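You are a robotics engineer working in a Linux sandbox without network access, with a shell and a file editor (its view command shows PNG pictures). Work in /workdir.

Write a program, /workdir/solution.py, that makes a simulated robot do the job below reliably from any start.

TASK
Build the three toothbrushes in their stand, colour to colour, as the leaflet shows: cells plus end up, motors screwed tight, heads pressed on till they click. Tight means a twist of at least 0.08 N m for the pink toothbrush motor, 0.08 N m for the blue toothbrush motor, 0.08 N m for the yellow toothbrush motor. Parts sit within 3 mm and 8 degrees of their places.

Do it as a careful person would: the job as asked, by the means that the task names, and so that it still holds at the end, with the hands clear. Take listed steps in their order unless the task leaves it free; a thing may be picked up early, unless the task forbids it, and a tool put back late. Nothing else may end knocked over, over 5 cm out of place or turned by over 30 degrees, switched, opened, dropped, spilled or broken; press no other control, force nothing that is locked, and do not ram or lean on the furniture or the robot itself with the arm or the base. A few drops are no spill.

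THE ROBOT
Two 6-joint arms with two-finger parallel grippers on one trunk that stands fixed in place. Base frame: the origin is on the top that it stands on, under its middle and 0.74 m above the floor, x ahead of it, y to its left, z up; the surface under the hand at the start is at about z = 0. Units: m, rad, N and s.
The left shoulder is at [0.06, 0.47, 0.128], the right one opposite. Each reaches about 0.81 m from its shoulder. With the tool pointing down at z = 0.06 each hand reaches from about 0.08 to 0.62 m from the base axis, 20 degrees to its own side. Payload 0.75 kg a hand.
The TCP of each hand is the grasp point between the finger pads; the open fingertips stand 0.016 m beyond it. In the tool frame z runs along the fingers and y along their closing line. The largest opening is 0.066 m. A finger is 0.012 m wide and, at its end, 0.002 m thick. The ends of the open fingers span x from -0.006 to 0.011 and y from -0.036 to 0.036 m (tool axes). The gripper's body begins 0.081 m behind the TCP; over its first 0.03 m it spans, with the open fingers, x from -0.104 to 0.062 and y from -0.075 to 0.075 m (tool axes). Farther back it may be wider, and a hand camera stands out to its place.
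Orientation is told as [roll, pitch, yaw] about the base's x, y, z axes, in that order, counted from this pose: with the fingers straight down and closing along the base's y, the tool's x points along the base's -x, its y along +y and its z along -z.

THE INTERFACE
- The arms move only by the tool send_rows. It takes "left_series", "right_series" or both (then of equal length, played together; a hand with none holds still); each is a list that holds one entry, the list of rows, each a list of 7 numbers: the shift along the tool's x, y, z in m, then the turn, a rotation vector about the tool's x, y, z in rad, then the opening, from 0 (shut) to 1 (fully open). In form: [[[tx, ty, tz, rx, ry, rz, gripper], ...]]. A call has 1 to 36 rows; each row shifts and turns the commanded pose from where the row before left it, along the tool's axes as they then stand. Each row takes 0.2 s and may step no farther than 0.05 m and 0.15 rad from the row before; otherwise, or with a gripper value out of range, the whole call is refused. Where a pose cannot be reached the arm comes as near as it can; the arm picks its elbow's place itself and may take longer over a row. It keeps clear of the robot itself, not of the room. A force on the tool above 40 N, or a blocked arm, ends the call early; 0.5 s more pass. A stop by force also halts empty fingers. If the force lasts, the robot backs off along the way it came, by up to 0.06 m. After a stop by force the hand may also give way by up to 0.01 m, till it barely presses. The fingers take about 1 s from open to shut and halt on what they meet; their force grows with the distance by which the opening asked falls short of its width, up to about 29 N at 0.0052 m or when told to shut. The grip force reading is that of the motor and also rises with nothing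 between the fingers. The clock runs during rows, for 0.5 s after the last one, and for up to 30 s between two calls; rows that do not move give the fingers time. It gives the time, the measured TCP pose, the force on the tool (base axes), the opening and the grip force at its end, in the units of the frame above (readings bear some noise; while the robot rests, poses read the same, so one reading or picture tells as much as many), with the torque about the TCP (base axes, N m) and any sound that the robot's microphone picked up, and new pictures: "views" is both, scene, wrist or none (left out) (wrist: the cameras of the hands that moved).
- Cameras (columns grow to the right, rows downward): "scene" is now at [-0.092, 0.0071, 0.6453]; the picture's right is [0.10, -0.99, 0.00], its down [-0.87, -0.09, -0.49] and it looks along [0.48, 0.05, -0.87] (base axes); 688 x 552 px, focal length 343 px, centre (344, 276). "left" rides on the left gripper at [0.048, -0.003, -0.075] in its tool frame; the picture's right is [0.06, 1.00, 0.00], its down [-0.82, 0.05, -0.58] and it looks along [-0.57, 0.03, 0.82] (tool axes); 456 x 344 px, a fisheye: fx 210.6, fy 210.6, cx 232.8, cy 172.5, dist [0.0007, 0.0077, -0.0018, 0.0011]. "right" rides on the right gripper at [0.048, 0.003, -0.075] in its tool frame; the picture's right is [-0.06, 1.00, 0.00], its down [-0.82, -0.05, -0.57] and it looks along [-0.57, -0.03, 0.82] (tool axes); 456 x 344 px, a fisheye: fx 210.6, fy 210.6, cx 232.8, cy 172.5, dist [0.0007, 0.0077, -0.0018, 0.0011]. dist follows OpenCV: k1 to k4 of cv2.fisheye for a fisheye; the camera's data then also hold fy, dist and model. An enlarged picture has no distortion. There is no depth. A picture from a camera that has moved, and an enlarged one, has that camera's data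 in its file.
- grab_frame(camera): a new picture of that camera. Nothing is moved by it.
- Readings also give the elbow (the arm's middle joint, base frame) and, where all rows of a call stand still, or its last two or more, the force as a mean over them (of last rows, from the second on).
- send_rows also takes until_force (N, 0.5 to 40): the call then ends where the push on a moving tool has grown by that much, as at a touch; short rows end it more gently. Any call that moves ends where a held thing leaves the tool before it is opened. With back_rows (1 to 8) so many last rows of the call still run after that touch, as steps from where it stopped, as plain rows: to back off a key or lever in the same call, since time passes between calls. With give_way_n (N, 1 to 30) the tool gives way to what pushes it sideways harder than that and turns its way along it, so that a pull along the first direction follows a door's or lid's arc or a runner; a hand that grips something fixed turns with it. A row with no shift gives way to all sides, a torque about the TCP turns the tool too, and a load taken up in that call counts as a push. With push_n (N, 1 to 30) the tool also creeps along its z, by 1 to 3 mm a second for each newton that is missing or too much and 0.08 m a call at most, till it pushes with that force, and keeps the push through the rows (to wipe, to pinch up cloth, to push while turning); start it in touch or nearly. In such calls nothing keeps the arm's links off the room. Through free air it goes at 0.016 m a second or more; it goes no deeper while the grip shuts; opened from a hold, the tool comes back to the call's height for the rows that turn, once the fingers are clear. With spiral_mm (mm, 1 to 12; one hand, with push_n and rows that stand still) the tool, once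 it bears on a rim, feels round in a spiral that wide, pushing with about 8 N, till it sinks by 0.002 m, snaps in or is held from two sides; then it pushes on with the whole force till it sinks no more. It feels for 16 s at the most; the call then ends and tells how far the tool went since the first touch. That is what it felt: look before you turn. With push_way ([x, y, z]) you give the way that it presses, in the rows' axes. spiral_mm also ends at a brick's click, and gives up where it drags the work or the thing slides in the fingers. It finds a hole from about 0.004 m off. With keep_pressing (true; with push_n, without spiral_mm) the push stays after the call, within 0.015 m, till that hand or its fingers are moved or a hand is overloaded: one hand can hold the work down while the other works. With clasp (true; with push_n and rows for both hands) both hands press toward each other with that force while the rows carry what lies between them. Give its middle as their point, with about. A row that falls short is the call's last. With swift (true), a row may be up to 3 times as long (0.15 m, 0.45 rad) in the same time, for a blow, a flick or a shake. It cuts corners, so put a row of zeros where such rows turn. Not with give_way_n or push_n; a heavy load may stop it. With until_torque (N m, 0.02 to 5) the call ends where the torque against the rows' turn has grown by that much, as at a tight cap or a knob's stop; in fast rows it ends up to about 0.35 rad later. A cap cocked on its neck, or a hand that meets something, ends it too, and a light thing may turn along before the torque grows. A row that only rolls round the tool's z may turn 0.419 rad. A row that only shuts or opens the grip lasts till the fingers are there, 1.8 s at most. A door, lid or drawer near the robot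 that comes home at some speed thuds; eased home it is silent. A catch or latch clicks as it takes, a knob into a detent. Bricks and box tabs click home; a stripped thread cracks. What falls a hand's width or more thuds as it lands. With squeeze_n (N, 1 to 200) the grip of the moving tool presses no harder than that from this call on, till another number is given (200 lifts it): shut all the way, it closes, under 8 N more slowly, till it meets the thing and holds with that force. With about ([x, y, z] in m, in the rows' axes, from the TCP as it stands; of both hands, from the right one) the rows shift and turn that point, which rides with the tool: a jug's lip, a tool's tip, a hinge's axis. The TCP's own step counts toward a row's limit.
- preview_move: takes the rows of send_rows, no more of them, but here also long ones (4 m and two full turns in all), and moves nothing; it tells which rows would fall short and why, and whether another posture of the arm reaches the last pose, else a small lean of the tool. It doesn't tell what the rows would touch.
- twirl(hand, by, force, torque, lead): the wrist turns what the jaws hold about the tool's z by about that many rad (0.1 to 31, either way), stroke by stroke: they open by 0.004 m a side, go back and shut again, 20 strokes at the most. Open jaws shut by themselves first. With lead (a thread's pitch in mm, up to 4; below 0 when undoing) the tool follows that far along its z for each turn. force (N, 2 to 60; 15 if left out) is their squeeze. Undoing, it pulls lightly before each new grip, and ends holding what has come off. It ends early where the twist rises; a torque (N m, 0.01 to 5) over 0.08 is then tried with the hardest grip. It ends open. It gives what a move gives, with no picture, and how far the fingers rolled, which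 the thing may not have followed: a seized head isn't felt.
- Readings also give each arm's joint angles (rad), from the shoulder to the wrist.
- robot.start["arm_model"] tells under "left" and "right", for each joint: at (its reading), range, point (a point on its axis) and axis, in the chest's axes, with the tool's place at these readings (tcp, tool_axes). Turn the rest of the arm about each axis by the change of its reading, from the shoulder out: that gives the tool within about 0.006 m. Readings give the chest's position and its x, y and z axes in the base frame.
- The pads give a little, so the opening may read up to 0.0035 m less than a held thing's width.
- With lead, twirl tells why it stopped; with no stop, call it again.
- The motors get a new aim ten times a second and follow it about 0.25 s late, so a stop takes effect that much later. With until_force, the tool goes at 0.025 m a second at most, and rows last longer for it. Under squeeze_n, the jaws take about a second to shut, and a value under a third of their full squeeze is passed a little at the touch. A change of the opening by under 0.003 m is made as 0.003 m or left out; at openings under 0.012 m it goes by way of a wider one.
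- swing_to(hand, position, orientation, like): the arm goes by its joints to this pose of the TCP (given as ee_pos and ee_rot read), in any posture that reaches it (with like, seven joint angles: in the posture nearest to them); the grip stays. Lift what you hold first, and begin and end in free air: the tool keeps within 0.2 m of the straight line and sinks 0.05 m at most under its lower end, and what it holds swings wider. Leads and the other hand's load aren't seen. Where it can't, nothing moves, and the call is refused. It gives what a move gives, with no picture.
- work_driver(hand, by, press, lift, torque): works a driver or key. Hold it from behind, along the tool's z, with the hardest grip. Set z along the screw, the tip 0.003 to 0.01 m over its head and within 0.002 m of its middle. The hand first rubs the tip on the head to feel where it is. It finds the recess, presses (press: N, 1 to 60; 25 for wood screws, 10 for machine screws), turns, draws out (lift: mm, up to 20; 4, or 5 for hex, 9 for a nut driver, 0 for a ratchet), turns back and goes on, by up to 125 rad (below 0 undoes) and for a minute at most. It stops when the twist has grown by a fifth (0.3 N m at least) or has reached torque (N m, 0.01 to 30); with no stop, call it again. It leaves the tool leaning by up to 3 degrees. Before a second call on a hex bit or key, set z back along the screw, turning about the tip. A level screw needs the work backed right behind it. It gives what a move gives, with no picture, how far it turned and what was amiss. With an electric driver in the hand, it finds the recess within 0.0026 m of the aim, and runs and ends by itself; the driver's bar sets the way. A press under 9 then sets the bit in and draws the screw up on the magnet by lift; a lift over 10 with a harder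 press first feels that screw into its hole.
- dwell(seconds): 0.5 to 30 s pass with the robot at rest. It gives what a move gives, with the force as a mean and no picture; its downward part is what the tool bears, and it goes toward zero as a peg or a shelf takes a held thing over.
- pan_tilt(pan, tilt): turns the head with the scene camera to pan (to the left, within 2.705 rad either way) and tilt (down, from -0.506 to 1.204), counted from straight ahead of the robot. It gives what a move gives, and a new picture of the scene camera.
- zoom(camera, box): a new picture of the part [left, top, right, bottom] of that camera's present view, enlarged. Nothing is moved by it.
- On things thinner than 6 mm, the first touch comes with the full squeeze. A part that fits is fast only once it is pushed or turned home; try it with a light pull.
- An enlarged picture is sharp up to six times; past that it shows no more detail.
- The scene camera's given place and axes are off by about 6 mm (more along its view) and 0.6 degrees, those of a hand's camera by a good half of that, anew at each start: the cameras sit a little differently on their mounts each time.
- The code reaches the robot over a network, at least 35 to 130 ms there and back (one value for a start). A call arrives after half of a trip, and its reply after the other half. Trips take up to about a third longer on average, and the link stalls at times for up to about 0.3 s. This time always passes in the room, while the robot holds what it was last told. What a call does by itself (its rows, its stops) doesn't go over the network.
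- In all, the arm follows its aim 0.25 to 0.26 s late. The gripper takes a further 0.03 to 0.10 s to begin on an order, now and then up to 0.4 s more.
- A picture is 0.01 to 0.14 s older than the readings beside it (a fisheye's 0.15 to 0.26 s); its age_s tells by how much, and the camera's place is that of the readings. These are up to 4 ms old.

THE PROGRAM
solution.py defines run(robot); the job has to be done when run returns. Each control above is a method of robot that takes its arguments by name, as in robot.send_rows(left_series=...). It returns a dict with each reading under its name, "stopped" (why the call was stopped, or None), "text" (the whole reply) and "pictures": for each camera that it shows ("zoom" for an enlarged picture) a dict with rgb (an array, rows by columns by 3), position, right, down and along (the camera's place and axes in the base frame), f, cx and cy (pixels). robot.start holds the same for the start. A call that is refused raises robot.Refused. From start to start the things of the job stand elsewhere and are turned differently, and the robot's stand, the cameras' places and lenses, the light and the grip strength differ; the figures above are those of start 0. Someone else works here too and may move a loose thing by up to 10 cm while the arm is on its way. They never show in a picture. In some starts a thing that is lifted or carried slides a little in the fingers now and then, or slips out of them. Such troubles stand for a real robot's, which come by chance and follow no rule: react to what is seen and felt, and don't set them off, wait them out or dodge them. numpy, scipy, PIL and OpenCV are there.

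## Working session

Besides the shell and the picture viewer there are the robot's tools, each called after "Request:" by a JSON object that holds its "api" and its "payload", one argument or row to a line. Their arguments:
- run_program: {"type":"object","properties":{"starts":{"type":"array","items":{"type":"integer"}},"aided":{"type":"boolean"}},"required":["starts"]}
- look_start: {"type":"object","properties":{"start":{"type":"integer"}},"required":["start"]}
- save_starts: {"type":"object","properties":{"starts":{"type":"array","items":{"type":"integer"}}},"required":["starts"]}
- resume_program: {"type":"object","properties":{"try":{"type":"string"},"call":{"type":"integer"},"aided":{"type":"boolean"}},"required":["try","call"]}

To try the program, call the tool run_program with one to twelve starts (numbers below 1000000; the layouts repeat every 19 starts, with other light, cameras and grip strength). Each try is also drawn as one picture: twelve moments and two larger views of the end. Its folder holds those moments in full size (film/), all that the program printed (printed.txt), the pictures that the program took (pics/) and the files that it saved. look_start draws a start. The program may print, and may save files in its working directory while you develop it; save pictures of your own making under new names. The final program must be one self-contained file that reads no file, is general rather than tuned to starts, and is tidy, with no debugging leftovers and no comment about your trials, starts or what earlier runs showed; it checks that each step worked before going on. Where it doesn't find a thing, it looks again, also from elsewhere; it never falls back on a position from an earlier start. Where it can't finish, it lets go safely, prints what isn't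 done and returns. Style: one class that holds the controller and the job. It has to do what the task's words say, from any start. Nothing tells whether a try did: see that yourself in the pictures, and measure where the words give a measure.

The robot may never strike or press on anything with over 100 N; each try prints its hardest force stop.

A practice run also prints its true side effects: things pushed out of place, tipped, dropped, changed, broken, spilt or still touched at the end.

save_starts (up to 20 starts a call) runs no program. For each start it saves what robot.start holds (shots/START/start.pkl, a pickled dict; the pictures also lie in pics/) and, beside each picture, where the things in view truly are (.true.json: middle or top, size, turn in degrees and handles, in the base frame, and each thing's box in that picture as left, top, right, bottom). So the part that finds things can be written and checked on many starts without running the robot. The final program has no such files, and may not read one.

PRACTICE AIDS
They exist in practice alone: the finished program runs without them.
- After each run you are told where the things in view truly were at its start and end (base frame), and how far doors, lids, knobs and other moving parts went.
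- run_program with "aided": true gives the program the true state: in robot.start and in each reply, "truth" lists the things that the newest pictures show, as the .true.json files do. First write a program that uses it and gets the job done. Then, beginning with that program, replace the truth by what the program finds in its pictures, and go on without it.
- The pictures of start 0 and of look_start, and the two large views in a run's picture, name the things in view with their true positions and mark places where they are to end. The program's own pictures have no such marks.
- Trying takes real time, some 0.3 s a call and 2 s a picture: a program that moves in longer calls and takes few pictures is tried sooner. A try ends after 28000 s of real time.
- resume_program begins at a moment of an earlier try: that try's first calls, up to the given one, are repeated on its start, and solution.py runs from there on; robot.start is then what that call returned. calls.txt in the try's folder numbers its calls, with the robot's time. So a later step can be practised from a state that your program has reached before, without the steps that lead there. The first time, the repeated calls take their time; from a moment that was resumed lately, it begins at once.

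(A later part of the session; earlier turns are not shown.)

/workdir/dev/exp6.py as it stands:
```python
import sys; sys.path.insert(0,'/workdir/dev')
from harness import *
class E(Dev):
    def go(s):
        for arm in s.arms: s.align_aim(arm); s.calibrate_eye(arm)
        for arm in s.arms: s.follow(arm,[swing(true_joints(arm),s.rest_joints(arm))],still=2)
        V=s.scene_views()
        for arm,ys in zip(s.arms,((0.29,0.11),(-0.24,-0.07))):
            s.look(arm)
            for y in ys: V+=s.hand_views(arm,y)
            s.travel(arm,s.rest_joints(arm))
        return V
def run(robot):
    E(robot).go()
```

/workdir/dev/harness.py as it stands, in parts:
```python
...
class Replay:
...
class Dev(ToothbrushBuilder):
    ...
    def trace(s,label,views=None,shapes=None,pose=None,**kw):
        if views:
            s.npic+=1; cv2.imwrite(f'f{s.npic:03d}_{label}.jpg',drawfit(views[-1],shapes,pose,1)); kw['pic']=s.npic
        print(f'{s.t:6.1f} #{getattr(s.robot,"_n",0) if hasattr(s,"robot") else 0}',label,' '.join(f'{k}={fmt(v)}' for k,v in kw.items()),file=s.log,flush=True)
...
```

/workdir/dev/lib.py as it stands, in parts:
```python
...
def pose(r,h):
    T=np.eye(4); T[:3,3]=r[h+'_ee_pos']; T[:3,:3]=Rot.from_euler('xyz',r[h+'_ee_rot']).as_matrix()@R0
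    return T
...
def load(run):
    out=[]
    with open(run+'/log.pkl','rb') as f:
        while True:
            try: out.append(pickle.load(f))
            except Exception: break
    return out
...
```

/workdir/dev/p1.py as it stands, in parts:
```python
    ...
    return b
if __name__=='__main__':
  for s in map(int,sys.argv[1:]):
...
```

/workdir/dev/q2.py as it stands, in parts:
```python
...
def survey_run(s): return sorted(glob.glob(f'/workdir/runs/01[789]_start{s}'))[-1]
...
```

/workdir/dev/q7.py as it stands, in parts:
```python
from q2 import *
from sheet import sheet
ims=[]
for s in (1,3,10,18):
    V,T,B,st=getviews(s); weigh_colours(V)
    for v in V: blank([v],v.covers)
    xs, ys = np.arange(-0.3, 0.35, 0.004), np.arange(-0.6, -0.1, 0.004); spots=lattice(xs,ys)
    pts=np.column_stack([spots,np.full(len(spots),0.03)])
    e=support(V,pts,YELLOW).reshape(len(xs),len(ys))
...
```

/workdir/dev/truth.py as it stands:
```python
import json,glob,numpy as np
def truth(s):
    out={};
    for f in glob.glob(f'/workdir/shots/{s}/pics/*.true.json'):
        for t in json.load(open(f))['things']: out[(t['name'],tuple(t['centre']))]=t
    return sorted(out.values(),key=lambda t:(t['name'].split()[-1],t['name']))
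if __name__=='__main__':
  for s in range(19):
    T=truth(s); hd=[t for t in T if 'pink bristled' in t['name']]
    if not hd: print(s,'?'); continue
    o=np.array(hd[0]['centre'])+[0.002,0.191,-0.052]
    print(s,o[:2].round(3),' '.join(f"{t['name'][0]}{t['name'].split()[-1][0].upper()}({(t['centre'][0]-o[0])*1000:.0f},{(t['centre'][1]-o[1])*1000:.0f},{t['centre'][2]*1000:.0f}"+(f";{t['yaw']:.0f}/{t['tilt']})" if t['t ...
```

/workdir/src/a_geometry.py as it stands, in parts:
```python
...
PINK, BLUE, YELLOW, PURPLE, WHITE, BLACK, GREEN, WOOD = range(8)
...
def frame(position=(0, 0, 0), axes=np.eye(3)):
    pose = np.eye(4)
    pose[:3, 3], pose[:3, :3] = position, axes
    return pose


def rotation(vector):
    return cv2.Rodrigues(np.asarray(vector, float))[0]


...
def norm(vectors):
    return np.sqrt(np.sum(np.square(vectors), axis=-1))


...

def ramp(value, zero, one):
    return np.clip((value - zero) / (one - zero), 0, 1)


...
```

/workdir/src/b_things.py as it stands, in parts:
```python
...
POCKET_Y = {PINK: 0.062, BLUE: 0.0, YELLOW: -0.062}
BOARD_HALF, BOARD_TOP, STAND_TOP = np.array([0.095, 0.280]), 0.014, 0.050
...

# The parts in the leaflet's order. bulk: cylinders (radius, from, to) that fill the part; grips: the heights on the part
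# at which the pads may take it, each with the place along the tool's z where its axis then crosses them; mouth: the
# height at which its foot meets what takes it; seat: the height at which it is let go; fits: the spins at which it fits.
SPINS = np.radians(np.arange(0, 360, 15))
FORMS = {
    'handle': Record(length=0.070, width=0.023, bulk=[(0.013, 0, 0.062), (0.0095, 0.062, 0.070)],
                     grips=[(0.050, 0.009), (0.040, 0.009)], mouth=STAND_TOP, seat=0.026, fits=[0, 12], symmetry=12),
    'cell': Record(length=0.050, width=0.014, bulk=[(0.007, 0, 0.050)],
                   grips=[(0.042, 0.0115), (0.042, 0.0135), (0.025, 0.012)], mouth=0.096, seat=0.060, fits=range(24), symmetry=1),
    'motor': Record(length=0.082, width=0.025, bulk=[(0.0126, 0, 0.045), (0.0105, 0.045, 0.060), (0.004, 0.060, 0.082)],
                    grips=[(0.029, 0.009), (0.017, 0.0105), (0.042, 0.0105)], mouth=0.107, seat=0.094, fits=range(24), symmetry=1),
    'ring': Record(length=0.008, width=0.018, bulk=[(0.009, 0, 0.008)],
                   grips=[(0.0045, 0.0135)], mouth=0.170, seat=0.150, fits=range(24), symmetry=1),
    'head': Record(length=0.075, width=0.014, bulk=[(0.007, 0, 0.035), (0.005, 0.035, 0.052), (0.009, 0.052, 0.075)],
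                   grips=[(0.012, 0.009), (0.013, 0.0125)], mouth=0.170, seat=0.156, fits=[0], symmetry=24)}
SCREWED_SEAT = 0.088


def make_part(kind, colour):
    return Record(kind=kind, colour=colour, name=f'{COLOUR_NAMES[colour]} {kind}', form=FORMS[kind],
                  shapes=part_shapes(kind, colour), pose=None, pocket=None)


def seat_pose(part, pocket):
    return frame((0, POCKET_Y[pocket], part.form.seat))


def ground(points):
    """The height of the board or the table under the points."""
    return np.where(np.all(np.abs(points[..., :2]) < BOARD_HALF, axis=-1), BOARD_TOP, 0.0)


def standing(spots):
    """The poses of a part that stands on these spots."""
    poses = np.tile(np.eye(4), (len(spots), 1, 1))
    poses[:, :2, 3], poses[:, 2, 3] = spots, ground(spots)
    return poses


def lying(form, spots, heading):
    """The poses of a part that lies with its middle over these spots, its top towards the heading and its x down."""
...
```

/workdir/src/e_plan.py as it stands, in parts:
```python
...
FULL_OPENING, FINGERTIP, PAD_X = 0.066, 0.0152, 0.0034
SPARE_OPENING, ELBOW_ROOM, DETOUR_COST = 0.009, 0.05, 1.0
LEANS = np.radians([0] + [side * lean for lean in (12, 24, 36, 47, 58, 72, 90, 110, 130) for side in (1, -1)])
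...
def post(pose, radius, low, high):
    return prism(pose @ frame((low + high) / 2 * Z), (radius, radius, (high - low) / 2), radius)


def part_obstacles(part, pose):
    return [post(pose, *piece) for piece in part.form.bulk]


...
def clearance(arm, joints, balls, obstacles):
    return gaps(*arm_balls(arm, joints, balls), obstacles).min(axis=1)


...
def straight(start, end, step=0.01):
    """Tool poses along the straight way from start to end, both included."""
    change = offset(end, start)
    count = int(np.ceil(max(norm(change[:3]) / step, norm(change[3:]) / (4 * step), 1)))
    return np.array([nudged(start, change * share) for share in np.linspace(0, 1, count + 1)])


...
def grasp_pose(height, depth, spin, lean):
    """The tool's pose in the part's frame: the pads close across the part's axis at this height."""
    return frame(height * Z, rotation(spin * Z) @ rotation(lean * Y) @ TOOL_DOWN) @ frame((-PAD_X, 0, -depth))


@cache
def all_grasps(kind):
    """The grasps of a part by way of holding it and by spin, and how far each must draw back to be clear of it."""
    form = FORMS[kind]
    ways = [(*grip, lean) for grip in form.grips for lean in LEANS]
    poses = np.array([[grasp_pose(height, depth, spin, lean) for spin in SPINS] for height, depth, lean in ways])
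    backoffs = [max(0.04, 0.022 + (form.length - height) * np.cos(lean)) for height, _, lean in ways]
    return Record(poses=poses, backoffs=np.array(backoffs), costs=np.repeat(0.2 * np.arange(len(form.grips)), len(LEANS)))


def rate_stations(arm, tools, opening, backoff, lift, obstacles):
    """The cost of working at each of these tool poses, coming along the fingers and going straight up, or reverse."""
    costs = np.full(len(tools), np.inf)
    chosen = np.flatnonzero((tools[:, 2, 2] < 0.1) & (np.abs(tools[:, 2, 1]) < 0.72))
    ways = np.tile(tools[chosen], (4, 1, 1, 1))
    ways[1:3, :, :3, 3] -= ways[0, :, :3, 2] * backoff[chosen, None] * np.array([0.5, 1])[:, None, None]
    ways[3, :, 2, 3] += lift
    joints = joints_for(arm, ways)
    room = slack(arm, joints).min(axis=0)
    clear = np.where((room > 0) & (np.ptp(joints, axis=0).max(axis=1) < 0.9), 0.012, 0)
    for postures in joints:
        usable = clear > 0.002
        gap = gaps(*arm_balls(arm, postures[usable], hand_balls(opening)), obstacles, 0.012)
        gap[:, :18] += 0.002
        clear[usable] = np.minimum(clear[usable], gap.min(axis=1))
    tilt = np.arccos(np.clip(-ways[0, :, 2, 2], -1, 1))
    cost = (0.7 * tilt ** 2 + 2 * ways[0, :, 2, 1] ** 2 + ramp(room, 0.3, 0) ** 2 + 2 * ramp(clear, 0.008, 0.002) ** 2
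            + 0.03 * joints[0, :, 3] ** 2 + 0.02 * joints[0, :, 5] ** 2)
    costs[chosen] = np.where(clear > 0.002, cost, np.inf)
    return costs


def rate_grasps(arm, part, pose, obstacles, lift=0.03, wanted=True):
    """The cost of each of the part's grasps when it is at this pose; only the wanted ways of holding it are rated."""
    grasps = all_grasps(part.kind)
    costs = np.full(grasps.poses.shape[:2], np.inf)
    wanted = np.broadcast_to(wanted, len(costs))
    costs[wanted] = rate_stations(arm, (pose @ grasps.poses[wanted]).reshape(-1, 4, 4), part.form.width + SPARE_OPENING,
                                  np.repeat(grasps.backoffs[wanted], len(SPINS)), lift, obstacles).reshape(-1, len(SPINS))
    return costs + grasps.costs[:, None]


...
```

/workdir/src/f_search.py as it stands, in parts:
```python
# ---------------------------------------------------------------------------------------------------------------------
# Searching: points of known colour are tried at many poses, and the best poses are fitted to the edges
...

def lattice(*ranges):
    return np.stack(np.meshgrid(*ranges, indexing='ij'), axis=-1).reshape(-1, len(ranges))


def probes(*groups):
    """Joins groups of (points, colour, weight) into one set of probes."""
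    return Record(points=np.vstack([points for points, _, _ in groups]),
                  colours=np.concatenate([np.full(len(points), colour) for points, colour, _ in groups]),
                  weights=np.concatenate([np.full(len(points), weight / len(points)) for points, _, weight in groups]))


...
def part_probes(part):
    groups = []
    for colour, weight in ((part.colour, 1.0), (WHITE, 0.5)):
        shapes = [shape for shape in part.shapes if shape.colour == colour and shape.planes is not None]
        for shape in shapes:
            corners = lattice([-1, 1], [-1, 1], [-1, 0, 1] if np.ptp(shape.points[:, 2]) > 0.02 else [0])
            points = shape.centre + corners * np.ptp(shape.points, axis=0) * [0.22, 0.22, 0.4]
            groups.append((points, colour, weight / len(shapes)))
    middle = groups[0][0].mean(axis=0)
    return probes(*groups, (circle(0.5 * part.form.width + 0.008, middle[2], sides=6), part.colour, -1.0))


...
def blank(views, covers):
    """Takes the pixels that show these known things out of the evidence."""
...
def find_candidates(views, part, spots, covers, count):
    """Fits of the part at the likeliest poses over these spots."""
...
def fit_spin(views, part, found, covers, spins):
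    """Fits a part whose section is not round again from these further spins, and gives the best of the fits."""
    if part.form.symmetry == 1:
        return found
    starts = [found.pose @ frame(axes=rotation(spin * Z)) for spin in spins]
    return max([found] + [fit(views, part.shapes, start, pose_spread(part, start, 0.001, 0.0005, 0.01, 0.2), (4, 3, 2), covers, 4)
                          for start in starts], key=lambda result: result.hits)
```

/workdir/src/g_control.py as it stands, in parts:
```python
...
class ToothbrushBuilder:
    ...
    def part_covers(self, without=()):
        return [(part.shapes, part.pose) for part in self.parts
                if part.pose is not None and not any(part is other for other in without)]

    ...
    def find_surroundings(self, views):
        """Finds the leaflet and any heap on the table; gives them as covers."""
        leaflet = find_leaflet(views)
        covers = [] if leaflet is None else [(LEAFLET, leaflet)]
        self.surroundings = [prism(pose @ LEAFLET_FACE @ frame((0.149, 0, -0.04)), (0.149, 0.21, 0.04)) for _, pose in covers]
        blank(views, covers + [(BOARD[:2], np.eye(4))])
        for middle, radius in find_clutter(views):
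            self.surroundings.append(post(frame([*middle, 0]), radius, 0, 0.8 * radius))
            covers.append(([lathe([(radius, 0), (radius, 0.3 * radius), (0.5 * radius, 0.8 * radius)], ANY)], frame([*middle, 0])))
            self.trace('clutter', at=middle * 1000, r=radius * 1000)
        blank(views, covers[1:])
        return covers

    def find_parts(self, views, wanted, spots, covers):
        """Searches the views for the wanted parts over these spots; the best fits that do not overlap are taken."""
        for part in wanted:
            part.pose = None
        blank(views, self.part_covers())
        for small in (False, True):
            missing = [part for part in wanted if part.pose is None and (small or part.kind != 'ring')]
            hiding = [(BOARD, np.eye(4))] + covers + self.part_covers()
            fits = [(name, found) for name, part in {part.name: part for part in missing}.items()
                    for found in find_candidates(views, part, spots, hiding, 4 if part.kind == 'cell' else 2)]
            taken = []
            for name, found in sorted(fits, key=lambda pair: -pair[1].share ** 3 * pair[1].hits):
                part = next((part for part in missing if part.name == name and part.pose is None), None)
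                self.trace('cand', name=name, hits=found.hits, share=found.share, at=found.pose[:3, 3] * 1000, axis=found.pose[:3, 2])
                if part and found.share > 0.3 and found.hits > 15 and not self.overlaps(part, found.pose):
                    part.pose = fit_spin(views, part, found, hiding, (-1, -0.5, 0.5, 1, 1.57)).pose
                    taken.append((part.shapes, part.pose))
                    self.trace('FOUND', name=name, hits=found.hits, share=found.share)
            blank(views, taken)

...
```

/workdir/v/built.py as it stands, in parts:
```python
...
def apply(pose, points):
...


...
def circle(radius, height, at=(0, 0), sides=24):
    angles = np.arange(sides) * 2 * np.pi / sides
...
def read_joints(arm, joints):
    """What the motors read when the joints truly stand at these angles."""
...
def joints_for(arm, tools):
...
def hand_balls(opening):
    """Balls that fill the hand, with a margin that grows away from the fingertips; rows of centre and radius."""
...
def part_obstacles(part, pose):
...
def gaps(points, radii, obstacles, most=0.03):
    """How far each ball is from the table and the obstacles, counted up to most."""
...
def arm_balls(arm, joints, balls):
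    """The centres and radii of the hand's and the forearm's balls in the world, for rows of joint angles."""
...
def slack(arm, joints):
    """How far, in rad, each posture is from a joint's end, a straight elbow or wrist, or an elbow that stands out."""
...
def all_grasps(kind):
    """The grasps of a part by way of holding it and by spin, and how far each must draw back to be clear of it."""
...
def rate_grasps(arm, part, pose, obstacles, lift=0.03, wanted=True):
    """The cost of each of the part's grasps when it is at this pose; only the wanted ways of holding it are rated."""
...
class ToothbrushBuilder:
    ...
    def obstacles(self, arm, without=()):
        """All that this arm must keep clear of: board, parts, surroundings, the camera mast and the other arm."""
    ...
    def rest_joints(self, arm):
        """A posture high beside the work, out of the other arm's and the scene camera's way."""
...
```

View /workdir/v/s.jpg

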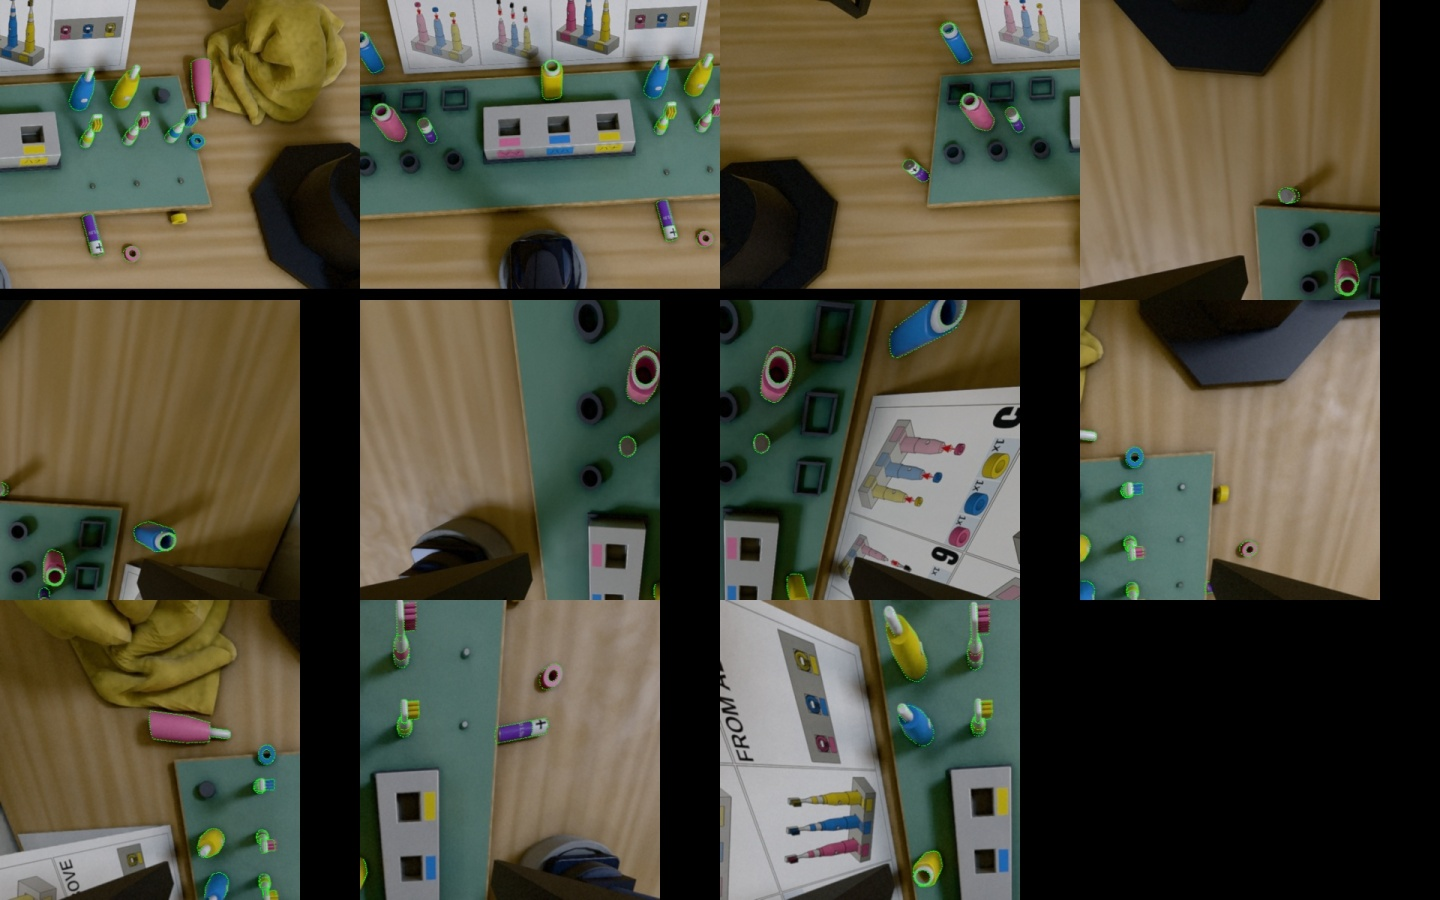

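```bash
cd /workdir; python3 - <<'E'
p='src/f_search.py'; s=open(p).read()
s=s.replace('''    middle = groups[0][0].mean(axis=0)
    return probes(*groups, (circle(0.5 * part.form.width + 0.008, middle[2], sides=6), part.colour, -1.0))''','''    if part.kind == 'ring':
        groups.append((circle(0.017, 0.004, sides=6), part.colour, -1.0))
    return probes(*groups)''')
s=s.replace('''    """Joins groups of (points, colour, weight) into one set of probes."""''','''    """Joins groups of (points, colour, weight) into one set of probes; a weight below 0 rules that colour out."""''')
open(p,'w').write(s)
p='src/g_control.py'; s=open(p).read()
old=s[s.index("        for small in (False, True):"):]
new='''        for least, count in ((0.55, 2), (0.5, 2), (0.42, 4), (0.32, 6)):
            missing = [part for part in wanted if part.pose is None and (least < 0.55 or part.kind != 'ring')]
            hiding = [(BOARD, np.eye(4))] + covers + self.part_covers()
            fits = [(name, found) for name, part in {part.name: part for part in missing}.items()
                    for found in find_candidates(views, part, spots, hiding, count + (part.kind == 'cell'))]
            taken = []
            for name, found in sorted(fits, key=lambda pair: -pair[1].share ** 3 * pair[1].hits):
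                part = next((part for part in missing if part.name == name and part.pose is None), None)
                self.trace('cand', name=name, hits=found.hits, share=found.share, at=found.pose[:3, 3] * 1000, axis=found.pose[:3, 2])
                if part and found.share > least and found.hits > 15 and not self.overlaps(part, found.pose):
                    part.pose = fit_spin(views, part, found, hiding, (-1, -0.5, 0.5, 1, 1.57)).pose
                    taken.append((part.shapes, part.pose))
                    self.trace('FOUND', name=name, hits=found.hits, share=found.share, least=least)
            blank(views, taken)

    def overlaps(self, part, pose):
        """Whether the part's axis would run through another part, the stand or, unless it is upright, a holder."""
        others = [piece for other in self.parts if other.pose is not None for piece in part_obstacles(other, other.pose)]
        axis = apply(pose, np.outer([0.2, 0.5, 0.8], part.form.length * Z))
        return gaps(axis, 0.0, others + self.fixtures[1:2 if pose[2, 2] > 0.9 else None]).min() < 0.0005

'''
s=s.replace(old,new)
open(p,'w').write(s)
E
export OMP_NUM_THREADS=1; (python3 dev/q2.py 1 2 3 6 0 4 5 7 9 & python3 dev/q2.py 8 10 17 18 11 12 13 14 15 16; wait) | sed 's/at=//g; s/  */ /g'; grep -h FOUND v/q2_{1,2,3,6,8,10,17,18}.txt | grep -v "least=0.5" | cut -c12-
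```

```text
1 0.8s 8.8s
8 0.8s 10.3s
2 0.7s 9.7s
10 0.7s 11.9s
3 0.7s 8.2s yellow motor:d[ 1. -1. -2.] tilt0 spin0 blue ring:d[ 1. -1. -0.] tilt6 spin0
17 0.7s 9.3s blue handle:d[ 0. -0. 0.] tilt1 spin-65
6 0.7s 13.2s pink ring:d[ 0. -1. 2.] tilt1 spin0
18 0.7s 9.3s
0 0.5s 9.2s blue handle:d[-4. -3. 3.] tilt-4 spin0 pink motor:d[-3. 2. 1.] tilt1 spin0
11 0.5s 11.0s blue handle:d[-3. -3. 5.] tilt2 spin0 blue motor:d[-2. -0. 2.] tilt-1 spin0
4 0.5s 10.3s pink handle:d[ 0. -0. -0.] tilt0 spin65 blue handle:d[-1. -1. 1.] tilt0 spin-14
12 0.6s 9.9s
5 0.6s 9.4s pink motor:d[-0. 1. 3.] tilt1 spin0 yellow ring:d[1. 1. 4.] tilt91 spin0
13 0.6s 9.3s
7 0.6s 9.4s pink motor:d[-2. 1. -1.] tilt-6 spin0
14 0.6s 9.8s blue handle:d[-3. -2. 3.] tilt1 spin0 pink motor:d[-3. 2. 2.] tilt-0 spin0 yellow motor:d[-2. 2. 2.] tilt-0 spin0
9 0.6s 9.5s blue handle:d[-1. -1. 2.] tilt1 spin0
15 0.5s 9.4s pink handle:d[-0. -0. 0.] tilt1 spin54
16 0.7s 8.6s pink motor:d[-4. 2. 1.] tilt-0 spin0
OUND name=yellow ring hits=42 share=0.689 least=0.42
OUND name=pink head hits=179 share=0.487 least=0.42
OUND name=yellow head hits=160 share=0.47 least=0.42
OUND name=blue head hits=87.6 share=0.461 least=0.42
OUND name=pink ring hits=36.2 share=0.532 least=0.42
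OUND name=dry cell hits=54.1 share=0.454 least=0.42
OUND name=dry cell hits=48.6 share=0.442 least=0.42
OUND name=yellow ring hits=37 share=0.771 least=0.42
OUND name=dry cell hits=34 share=0.441 least=0.42
OUND name=blue handle hits=69.1 share=0.386 least=0.32
OUND name=dry cell hits=62 share=0.48 least=0.42
OUND name=dry cell hits=52.8 share=0.463 least=0.42
```

```bash
cd /workdir; python3 - <<'E'
s=open('dev/p1.py').read()
i=s.index("if __name__")
head='''from q2 import *
os.chdir('/workdir/v')
def setup(s):
    b=E(Replay(survey_run(s)),io.StringIO(),pickle.load(open(f'/workdir/v/state_{s}.pkl','rb')))
    for p in b.parts: p.form=FORMS[p.kind]
    for a in b.arms: a.read=read_joints(a,b.rest_joints(a))
    return b
'''
open('dev/p1.py','w').write(head+s[i:])
E
export OMP_NUM_THREADS=1; (timeout 560 python3 dev/p1.py 0 1 2 3 4 5 6 7 8 9 > v/p1a.txt & timeout 560 python3 dev/p1.py 10 11 12 13 14 15 16 17 18 > v/p1b.txt; wait); cat v/p1a.txt v/p1b.txt
```

```text
0 6s pha=L0:0.0 yha=L0:0.0 bha=L47:1.6 bce=L0:0.5 pce=L0:0.5 yce=L12:0.6 bmo=L72:3.4 pmo=[inf]R90:4.5@[-135 -281]lie>L47:1.8 ymo=NONE yri=R0:0.7 pri=R24:1.9 bri=L24:2.1 bhe=R12:0.4 yhe=R12:0.5 phe=[inf]R0:1.2@[-135 -120]>L12:0.2
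1 7s yha=L0:0.0 pha=L12:0.1 bha=L12:0.3 bce=L12:0.7 yce=L47:2.8 pce=L36:3.3 pmo=R47:1.6 ymo=R90:3.0 bmo=[inf]L90:6.1@[ -25 -160]lie>R47:4.3 bri=R12:1.1 pri=NONE yri=NONE bhe=R24:0.7 yhe=R12:1.1 phe=[inf]R0:1.3@[ -66 -160]>L12:0.3
2 6s yha=R0:0.0 pha=L0:0.0 bha=L0:0.0 pce=L0:0.5 bce=L0:0.5 yce=L12:0.8 ymo=R0:0.0 pmo=[inf]R110:4.0@[-226 -240]lie>R47:1.3 bmo=[inf]R72:5.6@[ -25 -160]lie>R47:2.0 pri=L0:0.8 bri=R12:1.3 yri=NONE bhe=R24:0.6 yhe=R12:0.9 phe=R12:2.4
3 5s bha=L0:0.0 yha=L0:0.0 pha=L0:0.0 bce=L0:0.5 pce=L0:0.5 yce=L12:0.9 bmo=L72:2.0 ymo=R72:2.2 pmo=[5.2]R36:4.9@[-135  -80]>L0:0.0 yri=R0:0.9 pri=R24:1.3 bri=[inf]R130:5.4@[-181 -200]lie>R47:1.5 bhe=R12:0.4 yhe=R12:0.4 phe=L36:1.5
4 4s pha=L0:0.0 yha=R0:0.0 bha=L0:0.0 bce=R0:0.5 pce=L0:0.6 yce=L12:0.9 bmo=R0:0.0 ymo=R72:1.8 pmo=[inf]R47:4.1@[-66 -80]>R12:0.1 bri=R0:1.0 pri=R0:1.0 yri=R12:1.6 bhe=R24:0.6 yhe=R12:0.8 phe=R12:2.5
5 5s pha=L0:0.0 yha=L12:0.1 bha=L12:0.2 bce=R0:0.5 pce=L0:0.5 yce=L12:0.7 ymo=R0:0.0 pmo=[inf]R72:4.3@[-66 -80]>R12:0.1 bmo=NONE pri=R0:1.0 bri=R12:1.8 yri=R90:3.8 bhe=R24:0.6 yhe=R12:0.8 phe=R12:2.4
6 6s bha=L0:0.0 pha=L0:0.0 yha=L12:0.2 pce=L0:0.5 bce=L0:0.5 yce=L12:0.7 pmo=R12:0.1 bmo=NONE ymo=NONE bri=R0:1.2 yri=R12:1.5 pri=NONE bhe=R24:0.6 yhe=R12:0.9 phe=[2.5]R12:1.5@[-66 160]>L0:0.1
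7 6s yha=L0:0.0 pha=L0:0.0 bha=L12:0.1 bce=L0:0.5 pce=L12:0.6 yce=L12:0.8 bmo=R72:3.1 ymo=R72:3.4 pmo=[inf]R90:3.3@[-156 -229]lie>L36:2.1 yri=R0:0.6 bri=R12:1.1 pri=L12:1.1 bhe=R12:0.6 yhe=R12:0.8 phe=[inf]R0:1.4@[ -66 -160]>L12:0.4
8 5s yha=R0:0.0 pha=L0:0.0 bha=L12:0.1 pce=L0:0.5 bce=L12:0.7 yce=R47:2.4 bmo=R0:0.0 ymo=R0:0.0 pmo=NONE pri=R0:0.9 bri=R12:1.6 yri=R90:3.6 bhe=R24:0.6 yhe=R12:0.9 phe=[2.6]R12:1.5@[-66 160]>L0:0.1
9 7s yha=L0:0.0 pha=L0:0.0 bha=[inf]L110:4.8@[-110  135]lie>L47:1.5 bce=L0:0.5 pce=L12:0.6 yce=L24:1.2 ymo=R0:0.0 bmo=[4.5]R72:3.4@[ -66 -160]>R0:0.0 pmo=[inf]R110:4.8@[-135 -161]lie>L72:2.8 yri=R0:0.8 pri=R12:1.7 bri=NONE bhe=R12:0.6 yhe=R12:0.7 phe=[inf]R0:1.4@[ -66 -160]>L12:0.4
10 5s pha=L0:0.0 yha=R0:0.0 bha=L0:0.0 pce=L0:0.5 bce=L0:0.5 yce=L12:0.7 ymo=R90:2.4 pmo=[inf]R110:2.4@[-144 -160]lie>R47:1.2 bmo=NONE pri=L0:0.5 yri=R12:1.7 bri=R0:2.4 bhe=R24:0.7 yhe=R12:0.9 phe=R12:2.4
11 4s pha=R0:0.0 yha=L12:0.2 bha=L47:1.8 pce=L0:0.5 bce=L12:0.6 yce=NONE ymo=R0:0.0 pmo=R12:0.1 bmo=NONE pri=R0:1.0 bri=R0:1.0 yri=R36:3.6 bhe=R24:0.6 yhe=R12:0.8 phe=R12:2.4
12 5s yha=R0:0.0 pha=L0:0.0 bha=L12:0.1 pce=L0:0.5 bce=R0:0.5 yce=L58:4.6 ymo=R72:1.8 pmo=[inf]R110:3.0@[-226 -240]lie>R47:1.3 bmo=NONE bri=R0:0.9 pri=R0:1.0 yri=R12:1.4 bhe=R24:0.5 yhe=R12:0.8 phe=R12:2.5
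13 4s pha=L0:0.0 bha=L0:0.0 yha=L12:0.1 bce=L0:0.5 pce=L12:0.6 yce=L47:2.1 ymo=R90:2.1 pmo=R58:3.4 bmo=NONE pri=L0:0.7 bri=R12:1.2 yri=R12:1.6 bhe=R12:0.4 yhe=R12:0.4 phe=L36:1.4
14 4s pha=L0:0.0 yha=L12:0.2 bha=L47:2.0 pce=L0:0.5 bce=R0:0.5 yce=L12:0.7 bmo=R0:0.0 ymo=R72:1.3 pmo=[4.0]R47:2.6@[-185 -120]>R0:0.1 pri=L0:0.7 yri=R12:1.4 bri=R24:2.6 bhe=R24:0.7 yhe=R12:0.9 phe=R12:2.4
15 5s yha=L0:0.0 pha=L0:0.0 bha=[inf]L72:3.4@[-66  80]>L0:0.0 bce=L0:0.5 pce=L12:0.6 yce=L24:1.0 ymo=R12:0.1 bmo=R12:0.3 pmo=[inf]R72:4.6@[-66 -80]>L12:0.1 yri=R0:0.6 pri=L0:0.7 bri=R12:1.5 bhe=R24:0.6 yhe=R12:0.4 phe=L36:1.1
16 4s pha=L0:0.0 bha=L12:0.1 yha=L12:0.2 pce=L0:0.5 bce=L0:0.5 yce=L12:0.7 ymo=R0:0.0 pmo=R47:1.6 bmo=NONE pri=L0:0.7 bri=R0:1.0 yri=R0:1.5 bhe=R24:0.6 yhe=R12:0.8 phe=R12:2.3
17 5s pha=L0:0.0 bha=L0:0.0 yha=L12:0.2 pce=L0:0.5 bce=R0:0.5 yce=L12:0.7 ymo=R72:2.1 pmo=[inf]R130:4.0@[-226 -240]lie>R47:1.3 bmo=NONE pri=R0:0.8 bri=R0:0.9 yri=R90:2.8 bhe=R24:0.5 yhe=R12:0.7 phe=R12:2.3
18 5s pha=L0:0.0 bha=L0:0.0 yha=L12:0.2 pce=L0:0.5 bce=L12:0.6 yce=L12:0.8 ymo=R0:0.0 pmo=[inf]R110:2.8@[-156 -171]lie>R47:1.3 bmo=[inf]R90:4.0@[ -25 -160]lie>R47:2.0 pri=R0:0.6 bri=R0:0.9 yri=R12:1.1 bhe=R24:0.7 yhe=R12:0.9 phe=R12:2.5
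```

```bash
cd /workdir; cat > dev/p3.py <<'E'
from p1 import *
def why(s,name,n=2):
    b=setup(s); P_=[p for p in b.parts if p.name==name]; p=min(P_,key=lambda p:abs(p.pose[2,2])); G=all_grasps(p.kind); T=(p.pose@G.poses).reshape(-1,4,4)
    print(s,name,'foot',(p.pose[:3,3]*1000).round(),'axis',p.pose[:3,2].round(2))
    for q in b.parts:
        if list(FORMS).index(q.kind)<list(FORMS).index(p.kind): q.pose=None
    for a in b.arms:
        O=b.obstacles(a,[p]); J=joints_for(a,T); ok=np.flatnonzero((slack(a,J)>0)&(T[:,2,2]<0.1)&(abs(T[:,2,1])<.72))
        if not len(ok): continue
        c=rate_grasps(a,p,p.pose,O).min()
        P,R=arm_balls(a,J[ok],hand_balls(p.form.width+SPARE_OPENING)); g=gaps(P,R,O); g[:,:18]+=0.002
        for i in np.argsort(-g.min(1))[:n]:
            k=g[i].argmin(); per=[gaps(P[i,k:k+1],R[k],[o])[0] for o in O]; o=O[np.argmin(per)]; w,t=divmod(ok[i],24)
            print('   ',a.name,f'c={c:.1f}','grip',w//len(LEANS),'lean',round(np.degrees(LEANS[w%len(LEANS)])),'z',T[ok[i],:3,2].round(2),'gap',round(g[i].min()*1000,1),'ball',k,(P[i,k]*1000).round(),'obst',(o.centre*1000).round())
if __name__=='__main__':
  for a in sys.argv[1:]:
    k,n=a.split(':'); why(int(k),n,1)
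E
export OMP_NUM_THREADS=1; python3 dev/p3.py "0:yellow motor" "5:blue motor" "6:blue motor" "6:yellow motor" "8:pink motor" "10:blue motor" "11:blue motor" "12:blue motor" "13:blue motor" "16:blue motor" "17:blue motor" "1:pink ring" "1:yellow ring" "2:yellow ring" "6:pink ring" "9:blue ring" "11:dry cell"
```

```text
0 yellow motor foot [  43. -239.   27.] axis [-0.22  0.98  0.02]
    left c=inf grip 2 lean 58 z [-0.3  -0.6  -0.74] gap -3.7 ball 20 [  57. -188.   25.] obst [  60. -191.   12.]
    right c=inf grip 1 lean -90 z [-0.26 -0.04 -0.97] gap 0.7 ball 46 [  23. -236.   90.] obst [  -0. -246.   78.]
5 blue motor foot [  26. -179.   28.] axis [0.13 0.99 0.01]
    left c=inf grip 2 lean -58 z [-0.29 -0.49 -0.83] gap -1.4 ball 19 [  55. -128.   27.] obst [  60. -135.   12.]
    right c=inf grip 1 lean 90 z [ 0.5  -0.06 -0.87] gap 1.0 ball 72 [  -9. -111.  104.] obst [   0. -135.   78.]
6 blue motor foot [59.  4. 25.] axis [-0.22 -0.98 -0.01]
    left c=inf grip 1 lean 90 z [-0.25  0.06 -0.97] gap -1.0 ball 28 [ 35. -14.  49.] obst [0. 0. 0.]
    right c=inf grip 1 lean 90 z [-0.25  0.06 -0.97] gap -1.0 ball 28 [ 35. -14.  49.] obst [0. 0. 0.]
6 yellow motor foot [  56. -154.   24.] axis [-0.55 -0.83  0.04]
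    left c=inf grip 1 lean -130 z [-0.2  -0.67 -0.71] gap -8.6 ball 53 [ 34. -92.  61.] obst [0. 0. 0.]
    right c=inf grip 1 lean -90 z [-0.24  0.11 -0.97] gap -0.7 ball 12 [  60. -185.   24.] obst [  60. -191.   12.]
8 pink motor foot [ 111. -313.   14.] axis [-0.99  0.15 -0.09]
    right c=inf grip 2 lean -90 z [ 0.05 -0.27 -0.96] gap -6.0 ball 22 [  71. -326.   26.] obst [  90. -360.   16.]
10 blue motor foot [74. 12. 26.] axis [-0.43 -0.9  -0.01]
    left c=2.1 grip 1 lean -110 z [-0.14 -0.3  -0.94] gap 2.3 ball 71 [149.  22. 119.] obst [218.  -0. 116.]
    right c=1.7 grip 1 lean 72 z [-0.09  0.39 -0.92] gap 3.3 ball 5 [ 80. -13.  16.] obst [0. 0. 0.]
11 blue motor foot [79. 18. 28.] axis [ 0.05 -1.    0.02]
    left c=0.0 grip 2 lean -90 z [ 0.   -0.02 -1.  ] gap 11.6 ball 5 [ 63. -21.  24.] obst [0. 0. 0.]
    right c=0.0 grip 2 lean -90 z [ 0.   -0.02 -1.  ] gap 11.6 ball 5 [ 63. -21.  24.] obst [0. 0. 0.]
12 blue motor foot [79. 30. 27.] axis [-0.17 -0.99  0.02]
    left c=0.0 grip 1 lean 90 z [-0.   -0.02 -1.  ] gap 10.0 ball 1 [95. 15. 23.] obst [0. 0. 0.]
    right c=0.0 grip 1 lean 90 z [-0.   -0.02 -1.  ] gap 10.0 ball 1 [95. 15. 23.] obst [0. 0. 0.]
13 blue motor foot [  35. -219.   27.] axis [-0.04  1.    0.03]
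    left c=inf grip 2 lean 58 z [ 0.44 -0.49 -0.75] gap -0.8 ball 47 [ -20. -143.   49.] obst [  -0. -135.   32.]
    right c=inf grip 1 lean -130 z [-0.41  0.65 -0.64] gap -0.7 ball 13 [  55. -199.   24.] obst [  60. -191.   12.]
16 blue motor foot [ 64. -42.  26.] axis [ 0.07 -1.   -0.01]
    left c=inf grip 2 lean -110 z [ 0.02 -0.33 -0.94] gap -0.2 ball 35 [ 39. -70.  50.] obst [0. 0. 0.]
    right c=inf grip 2 lean 72 z [-0.02  0.32 -0.95] gap 1.9 ball 32 [ 40. -92.  53.] obst [0. 0. 0.]
17 blue motor foot [83. -9. 26.] axis [-0.55 -0.83  0.  ]
    left c=0.3 grip 1 lean 90 z [-0. -0. -1.] gap 8.3 ball 34 [ 47. -13.  54.] obst [0. 0. 0.]
    right c=0.2 grip 1 lean 90 z [-0. -0. -1.] gap 8.3 ball 34 [ 47. -13.  54.] obst [0. 0. 0.]
1 pink ring foot [-89. -78.  14.] axis [-0. -0.  1.]
    left c=1.1 grip 0 lean 12 z [-0.18 -0.1  -0.98] gap 3.7 ball 1 [-78. -88.  17.] obst [0. 0. 0.]
    right c=1.1 grip 0 lean 12 z [-0.1   0.18 -0.98] gap 3.7 ball 0 [-74. -74.  17.] obst [0. 0. 0.]
1 yellow ring foot [ 105. -238.    0.] axis [ 0. -0.  1.]
    left c=inf grip 0 lean -24 z [ 0.2  -0.35 -0.91] gap -5.7 ball 11 [  89. -241.    5.] obst [0. 0. 0.]
    right c=inf grip 0 lean 0 z [-0.  0. -1.] gap 0.2 ball 18 [  97. -256.   18.] obst [0. 0. 0.]
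2 yellow ring foot [  56. -306.   -0.] axis [0. 0. 1.]
    right c=inf grip 0 lean -12 z [ 0.05 -0.2  -0.98] gap 0.6 ball 30 [  80. -305.   37.] obst [  80. -360.   18.]
6 pink ring foot [-113.   16.   10.] axis [ 0.97 -0.25 -0.01]
    left c=2.2 grip 0 lean -72 z [-0.25  0.32 -0.92] gap 2.3 ball 25 [-99. -13.  22.] obst [0. 0. 0.]
    right c=2.1 grip 0 lean -72 z [-0.25  0.32 -0.92] gap 2.3 ball 25 [-99. -13.  22.] obst [0. 0. 0.]
9 blue ring foot [  62. -291.    0.] axis [ 0. -0.  1.]
    left c=inf grip 0 lean -58 z [ 0.22 -0.82 -0.53] gap -22.0 ball 72 [  36. -193.   13.] obst [0. 0. 0.]
    right c=inf grip 0 lean -12 z [-0.05  0.2  -0.98] gap 0.8 ball 13 [  77. -282.   13.] obst [0. 0. 0.]
11 dry cell foot [-99.  -9.   6.] axis [-0.99 -0.12  0.04]
    left c=inf grip 2 lean 110 z [-0.4   0.2  -0.89] gap -2.6 ball 22 [-126.    1.   24.] obst [-169.   30.   14.]
    right c=2.3 grip 2 lean 110 z [-0.38 -0.05 -0.93] gap 2.4 ball 79 [ 2. 13. 73.] obst [0. 0. 0.]
```

```bash
cd /workdir; python3 - <<'E'
p='src/b_things.py'; s=open(p).read()
old=s[s.index("# The parts in the leaflet's order."):s.index("SCREWED_SEAT")]
new='''# The parts in the leaflet's order. bulk: cylinders (radius, from, to) that fill the part; grips: the heights on the part
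# at which the pads may take it, each with the place along the tool's z where its axis then crosses them and its width
# there; mouth: the height at which its foot meets what takes it; seat: the height at which it is let go; fits: the
# numbers of the SPINS at which it fits; symmetry: after how many of them it looks the same again.
SPINS = np.radians(np.arange(0, 360, 15))
FORMS = {
    'handle': Record(length=0.070, bulk=[(0.013, 0, 0.062), (0.0095, 0.062, 0.070)],
                     grips=[(0.050, 0.009, 0.026), (0.040, 0.009, 0.026)],
                     mouth=STAND_TOP, seat=0.026, fits=[0, 12], symmetry=12),
    'cell': Record(length=0.050, bulk=[(0.007, 0, 0.050)],
                   grips=[(0.042, 0.0115, 0.014), (0.042, 0.0135, 0.014), (0.025, 0.012, 0.014)],
                   mouth=0.096, seat=0.060, fits=range(24), symmetry=1),
    'motor': Record(length=0.082, bulk=[(0.0126, 0, 0.045), (0.0105, 0.045, 0.060), (0.004, 0.060, 0.082)],
                    grips=[(0.029, 0.009, 0.025), (0.017, 0.0115, 0.025), (0.042, 0.0115, 0.024), (0.071, 0.012, 0.008)],
                    mouth=0.107, seat=0.094, fits=range(24), symmetry=1),
    'ring': Record(length=0.008, bulk=[(0.009, 0, 0.008)],
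                   grips=[(0.0045, 0.0135, 0.018)],
                   mouth=0.170, seat=0.150, fits=range(24), symmetry=1),
    'head': Record(length=0.075, bulk=[(0.007, 0, 0.035), (0.005, 0.035, 0.052), (0.009, 0.052, 0.075)],
                   grips=[(0.012, 0.009, 0.014), (0.013, 0.0125, 0.014)],
                   mouth=0.170, seat=0.156, fits=[0], symmetry=24)}
'''
s=s.replace(old,new)
open(p,'w').write(s)

p='src/e_plan.py'; s=open(p).read()
s=s.replace("SPARE_OPENING, ELBOW_ROOM, DETOUR_COST = 0.009, 0.05, 1.0","SPARE_OPENINGS, ELBOW_ROOM = (0.005, 0.007, 0.009, 0.012), 0.05\nEASY_COST, DETOUR_COST = 2.6, 1.0")
s=s.replace("    return [post(pose, *piece) for piece in part.form.bulk]","    return [post(pose, radius + 0.001, low, high) for radius, low, high in part.form.bulk]")
old=s[s.index("@cache"):s.index("# ------------",s.index("@cache"))] if "# ------------" in s[s.index("@cache"):] else s[s.index("@cache"):]
new='''@cache
def all_grasps(kind):
    """The grasps of a part by way of holding it and by spin, and how far each must draw back to be clear of it."""
    form = FORMS[kind]
    heights, depths, widths, leans = np.array([(*grip, lean) for grip in form.grips for lean in LEANS]).T
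    poses = np.array([[grasp_pose(*way[:2], spin, way[2]) for spin in SPINS] for way in zip(heights, depths, leans)])
    askew = 0.6 * np.abs(np.sin(2 * SPINS)) * (kind == 'handle')
    return Record(poses=poses, widths=widths, backoffs=np.maximum(0.04, 0.022 + (form.length - heights) * np.cos(leans)),
                  costs=0.15 * (np.arange(len(leans)) // len(LEANS))[:, None] + askew)


def rate_stations(arm, tools, opening, backoff, lift, obstacles):
    """The cost of working at each of these tool poses, coming along the fingers and going straight up, or reverse."""
    costs = np.full(len(tools), np.inf)
    chosen = np.flatnonzero((tools[:, 2, 2] < 0.1) & (np.abs(tools[:, 2, 1]) < 0.72))
    ways = np.tile(tools[chosen], (5, 1, 1, 1))
    ways[1:4, :, :3, 3] -= ways[0, :, :3, 2] * backoff[chosen, None] * np.array([0.25, 0.6, 1])[:, None, None]
    ways[4, :, 2, 3] += lift
    joints = joints_for(arm, ways)
    room = slack(arm, joints).min(axis=0)
    usable = (room > 0) & (np.ptp(joints, axis=0).max(axis=1) < 0.9)
    tips, clear = np.full((2, len(chosen)), 0.01)
    for postures in joints:
        gap = gaps(*arm_balls(arm, postures[usable], hand_balls(opening)), obstacles, 0.01)
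        tips[usable], clear[usable] = np.minimum(tips[usable], gap[:, :18].min(1)), np.minimum(clear[usable], gap[:, 18:].min(1))
        usable &= (tips > 0) & (clear > -0.002)
    tilt = np.arccos(np.clip(-ways[0, :, 2, 2], -1, 1))
    cost = (0.7 * tilt ** 2 + 2 * ways[0, :, 2, 1] ** 2 + ramp(room, 0.3, 0) ** 2
            + 2 * ramp(tips, 0.004, 0) ** 2 + 3 * ramp(clear, 0.01, -0.002) ** 2
            + 0.03 * joints[0, :, 3] ** 2 + 0.02 * joints[0, :, 5] ** 2)
    costs[chosen] = np.where(usable, cost, np.inf)
    return costs


def rate_grasps(arm, part, pose, obstacles, lift=0.03, wanted=True):
    """The cost of each of the part's grasps when it is at this pose; only the wanted ways of holding it are rated."""
    grasps = all_grasps(part.kind)
    costs = np.full(grasps.costs.shape, np.inf)
    for width in set(grasps.widths[np.broadcast_to(wanted, len(costs))]):
        ways = (grasps.widths == width) & wanted
        costs[ways] = rate_stations(arm, (pose @ grasps.poses[ways]).reshape(-1, 4, 4), width + SPARE_OPENINGS[0],
                                    np.repeat(grasps.backoffs[ways], len(SPINS)), lift, obstacles).reshape(-1, len(SPINS))
    return costs + grasps.costs


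def roomy_opening(arm, tool, width, obstacles):
    """The widest opening for a thing of this width that the obstacles allow at this pose of the tool."""
    joints = joints_for(arm, straight(tool, tool @ frame(-0.03 * Z)))
    clear = [clearance(arm, joints, hand_balls(width + spare), obstacles).min() for spare in SPARE_OPENINGS]
    return width + max(spare for spare, gap in zip(SPARE_OPENINGS, clear) if gap > min(clear[0] - 0.0003, 0.003))


def spun(costs):
    """For each spin of the part, the costs of its grasps."""
    return np.array([np.roll(costs, -spin, axis=1) for spin in range(len(SPINS))])


def best_move(arm, part, goal, costs, fits, pocket=None):
    """The cheapest of the moves whose costs are given by spin at the goal, way of holding and spin of the grasp."""
    fits, grasps = list(fits), all_grasps(part.kind)
    spin, way, turn = np.unravel_index(np.argmin(costs[fits]), costs[fits].shape)
    return Record(arm=arm, part=part, cost=costs[fits].min(), grasp=grasps.poses[way, turn], backoff=grasps.backoffs[way],
                  width=grasps.widths[way], goal=goal @ frame(axes=rotation(SPINS[fits[spin]] * Z)), pocket=pocket)


def rate_seating(arm, part, pocket, obstacles):
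    """The costs of seating the part, by its spin in the seat, way of holding and spin of the grasp."""
    form = part.form
    return spun(rate_grasps(arm, part, seat_pose(part, pocket), obstacles, form.mouth - form.seat + 0.015))


def plan_direct(arms, part, pockets, obstacles):
    """The cheapest move that brings the part straight to one of the pockets; obstacles are listed by arm."""
    moves = []
    for arm in arms:
        taking = rate_grasps(arm, part, part.pose, obstacles[arm.name])
        moves += [best_move(arm, part, seat_pose(part, pocket), taking + rate_seating(arm, part, pocket, obstacles[arm.name]),
                            part.form.fits, pocket) for pocket in pockets]
    return min(moves, key=lambda move: move.cost)


def free_poses(part, obstacles):
    """The upright and the lying poses at which the part may be set down on the board or on the table before it."""
    form = part.form
    spots = lattice([-0.2, -0.16, -0.125, -0.066, 0.062], np.arange(-0.24, 0.25, 0.04))
    sections = np.outer([0, 0.5, 1], form.length * Z)

    def free(pose):
        points = apply(pose, sections)
        beside = np.column_stack([points[:, :2], ground(points) + 0.019])
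        return np.ptp(ground(points)) == 0 and min(gaps(beside, 0.0, obstacles).min(),
                                                   gaps(beside + 0.02 * Z, 0.01, obstacles).min()) > 0.0185
    lies = [pose for heading in SPINS[::3] for pose in lying(form, spots[::2], heading)]
    return list(filter(free, standing(spots))), list(filter(free, lies))


def plan_detour(arms, part, pockets, now, later, limit):
    """The cheapest move under the limit to a free place from which the part can later reach a pocket, or None."""
    fits, best = list(part.form.fits), None
    taking = {arm.name: rate_grasps(arm, part, part.pose, now[arm.name]) for arm in arms}
    seating = {arm.name: np.min([rate_seating(arm, part, pocket, later[arm.name])[fits].min(axis=0) for pocket in pockets], axis=0)
               for arm in arms}

    def rate(arm, pose, obstacles, other_end, most):
        wanted = other_end[arm.name].min(axis=1) < most
        return spun(rate_grasps(arm, part, pose, obstacles[arm.name], wanted=wanted)) + other_end[arm.name]
    upright, lies = free_poses(part, now[arms[0].name])
    for poses, spins in ((upright, range(24)), (lies, [0, 12] if len(fits) < 24 else range(24))):
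        for pose in poses:
            extra = DETOUR_COST + norm(pose[:3, 3] - part.pose[:3, 3]) + 0.5 * (poses is lies)
            first = [rate(arm, pose, now, taking, limit - extra) for arm in arms]
            left = limit - extra - min(costs.min() for costs in first)
            if left > 0:
                second = np.min([rate(arm, pose, later, seating, left).min(axis=(1, 2)) for arm in arms], axis=0) + extra
                for arm, costs in zip(arms, first):
                    move = best_move(arm, part, pose, costs + second[:, None, None], spins)
                    if move.cost < limit:
                        best, limit = move, move.cost
    return best


'''
s=s.replace(old,new)
open(p,'w').write(s)

p='src/f_search.py'; s=open(p).read()
lat='''def lattice(*ranges):
    return np.stack(np.meshgrid(*ranges, indexing='ij'), axis=-1).reshape(-1, len(ranges))


'''
s=s.replace(lat,''); open(p,'w').write(s)
p='src/a_geometry.py'; s=open(p).read()
s=s.replace("def ramp(value",lat+"def ramp(value"); open(p,'w').write(s)

p='src/g_control.py'; s=open(p).read()
s=s.replace("post(frame([*middle, 0]), radius, 0, 0.8 * radius))","post(frame([*middle, 0]), radius - 0.008, 0, radius))")
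open(p,'w').write(s)
E
cat > src/i_job.py <<'E'
    # Deciding --------------------------------------------------------------------------------------------------------

    def loose_parts(self):
        return [part for part in self.parts if part.pocket is None and part.pose is not None]

    def open_pockets(self, part):
        filled = [other.pocket for other in self.parts if other.kind == part.kind]
        return [pocket for pocket in POCKET_Y if pocket not in filled and part.colour in (pocket, PURPLE)]

    def obstacles_now(self, part):
        return {arm.name: self.obstacles(arm, [part], parked=True) for arm in self.arms}

    def obstacles_later(self, part):
        """What may be in the part's way when its turn comes: the steps before it and its own in the other pockets."""
        kinds = list(FORMS)[:list(FORMS).index(part.kind) + 1]
        built = [other for other in self.parts if other.kind in kinds]
        stacks = [piece for other in built if other.pocket is None and other.colour not in (PURPLE, part.colour * (other.kind == part.kind) or None)
                  for piece in part_obstacles(other, seat_pose(other, other.colour))]
        return {arm.name: self.obstacles(arm, [part] + [other for other in built if other.pocket is None and other.kind != part.kind], parked=True) + stacks
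                for arm in self.arms}
E
sed -n '/def obstacles(self/,/def align_aim/p' src/g_control.py
```

```text
    def obstacles(self, arm, without=()):
        """All that this arm must keep clear of: board, parts, surroundings, the camera mast and the other arm."""
        found = self.fixtures + self.surroundings
        found += [post(base_pose(arm, arm.errors), radius, 0, height) for radius, height in ((0.05, 0.03), (0.03, 0.7))]
        for part in self.parts:
            if part.pose is not None and not any(part is other for other in without):
                found += part_obstacles(part, part.pose)
        other = next(other for other in self.arms if other is not arm)
        return found + [prism(tool_pose(other) @ frame((-0.02, 0, -0.11)), (0.09, 0.08, 0.13), 0.04)]

    def align_aim(self, arm):
```

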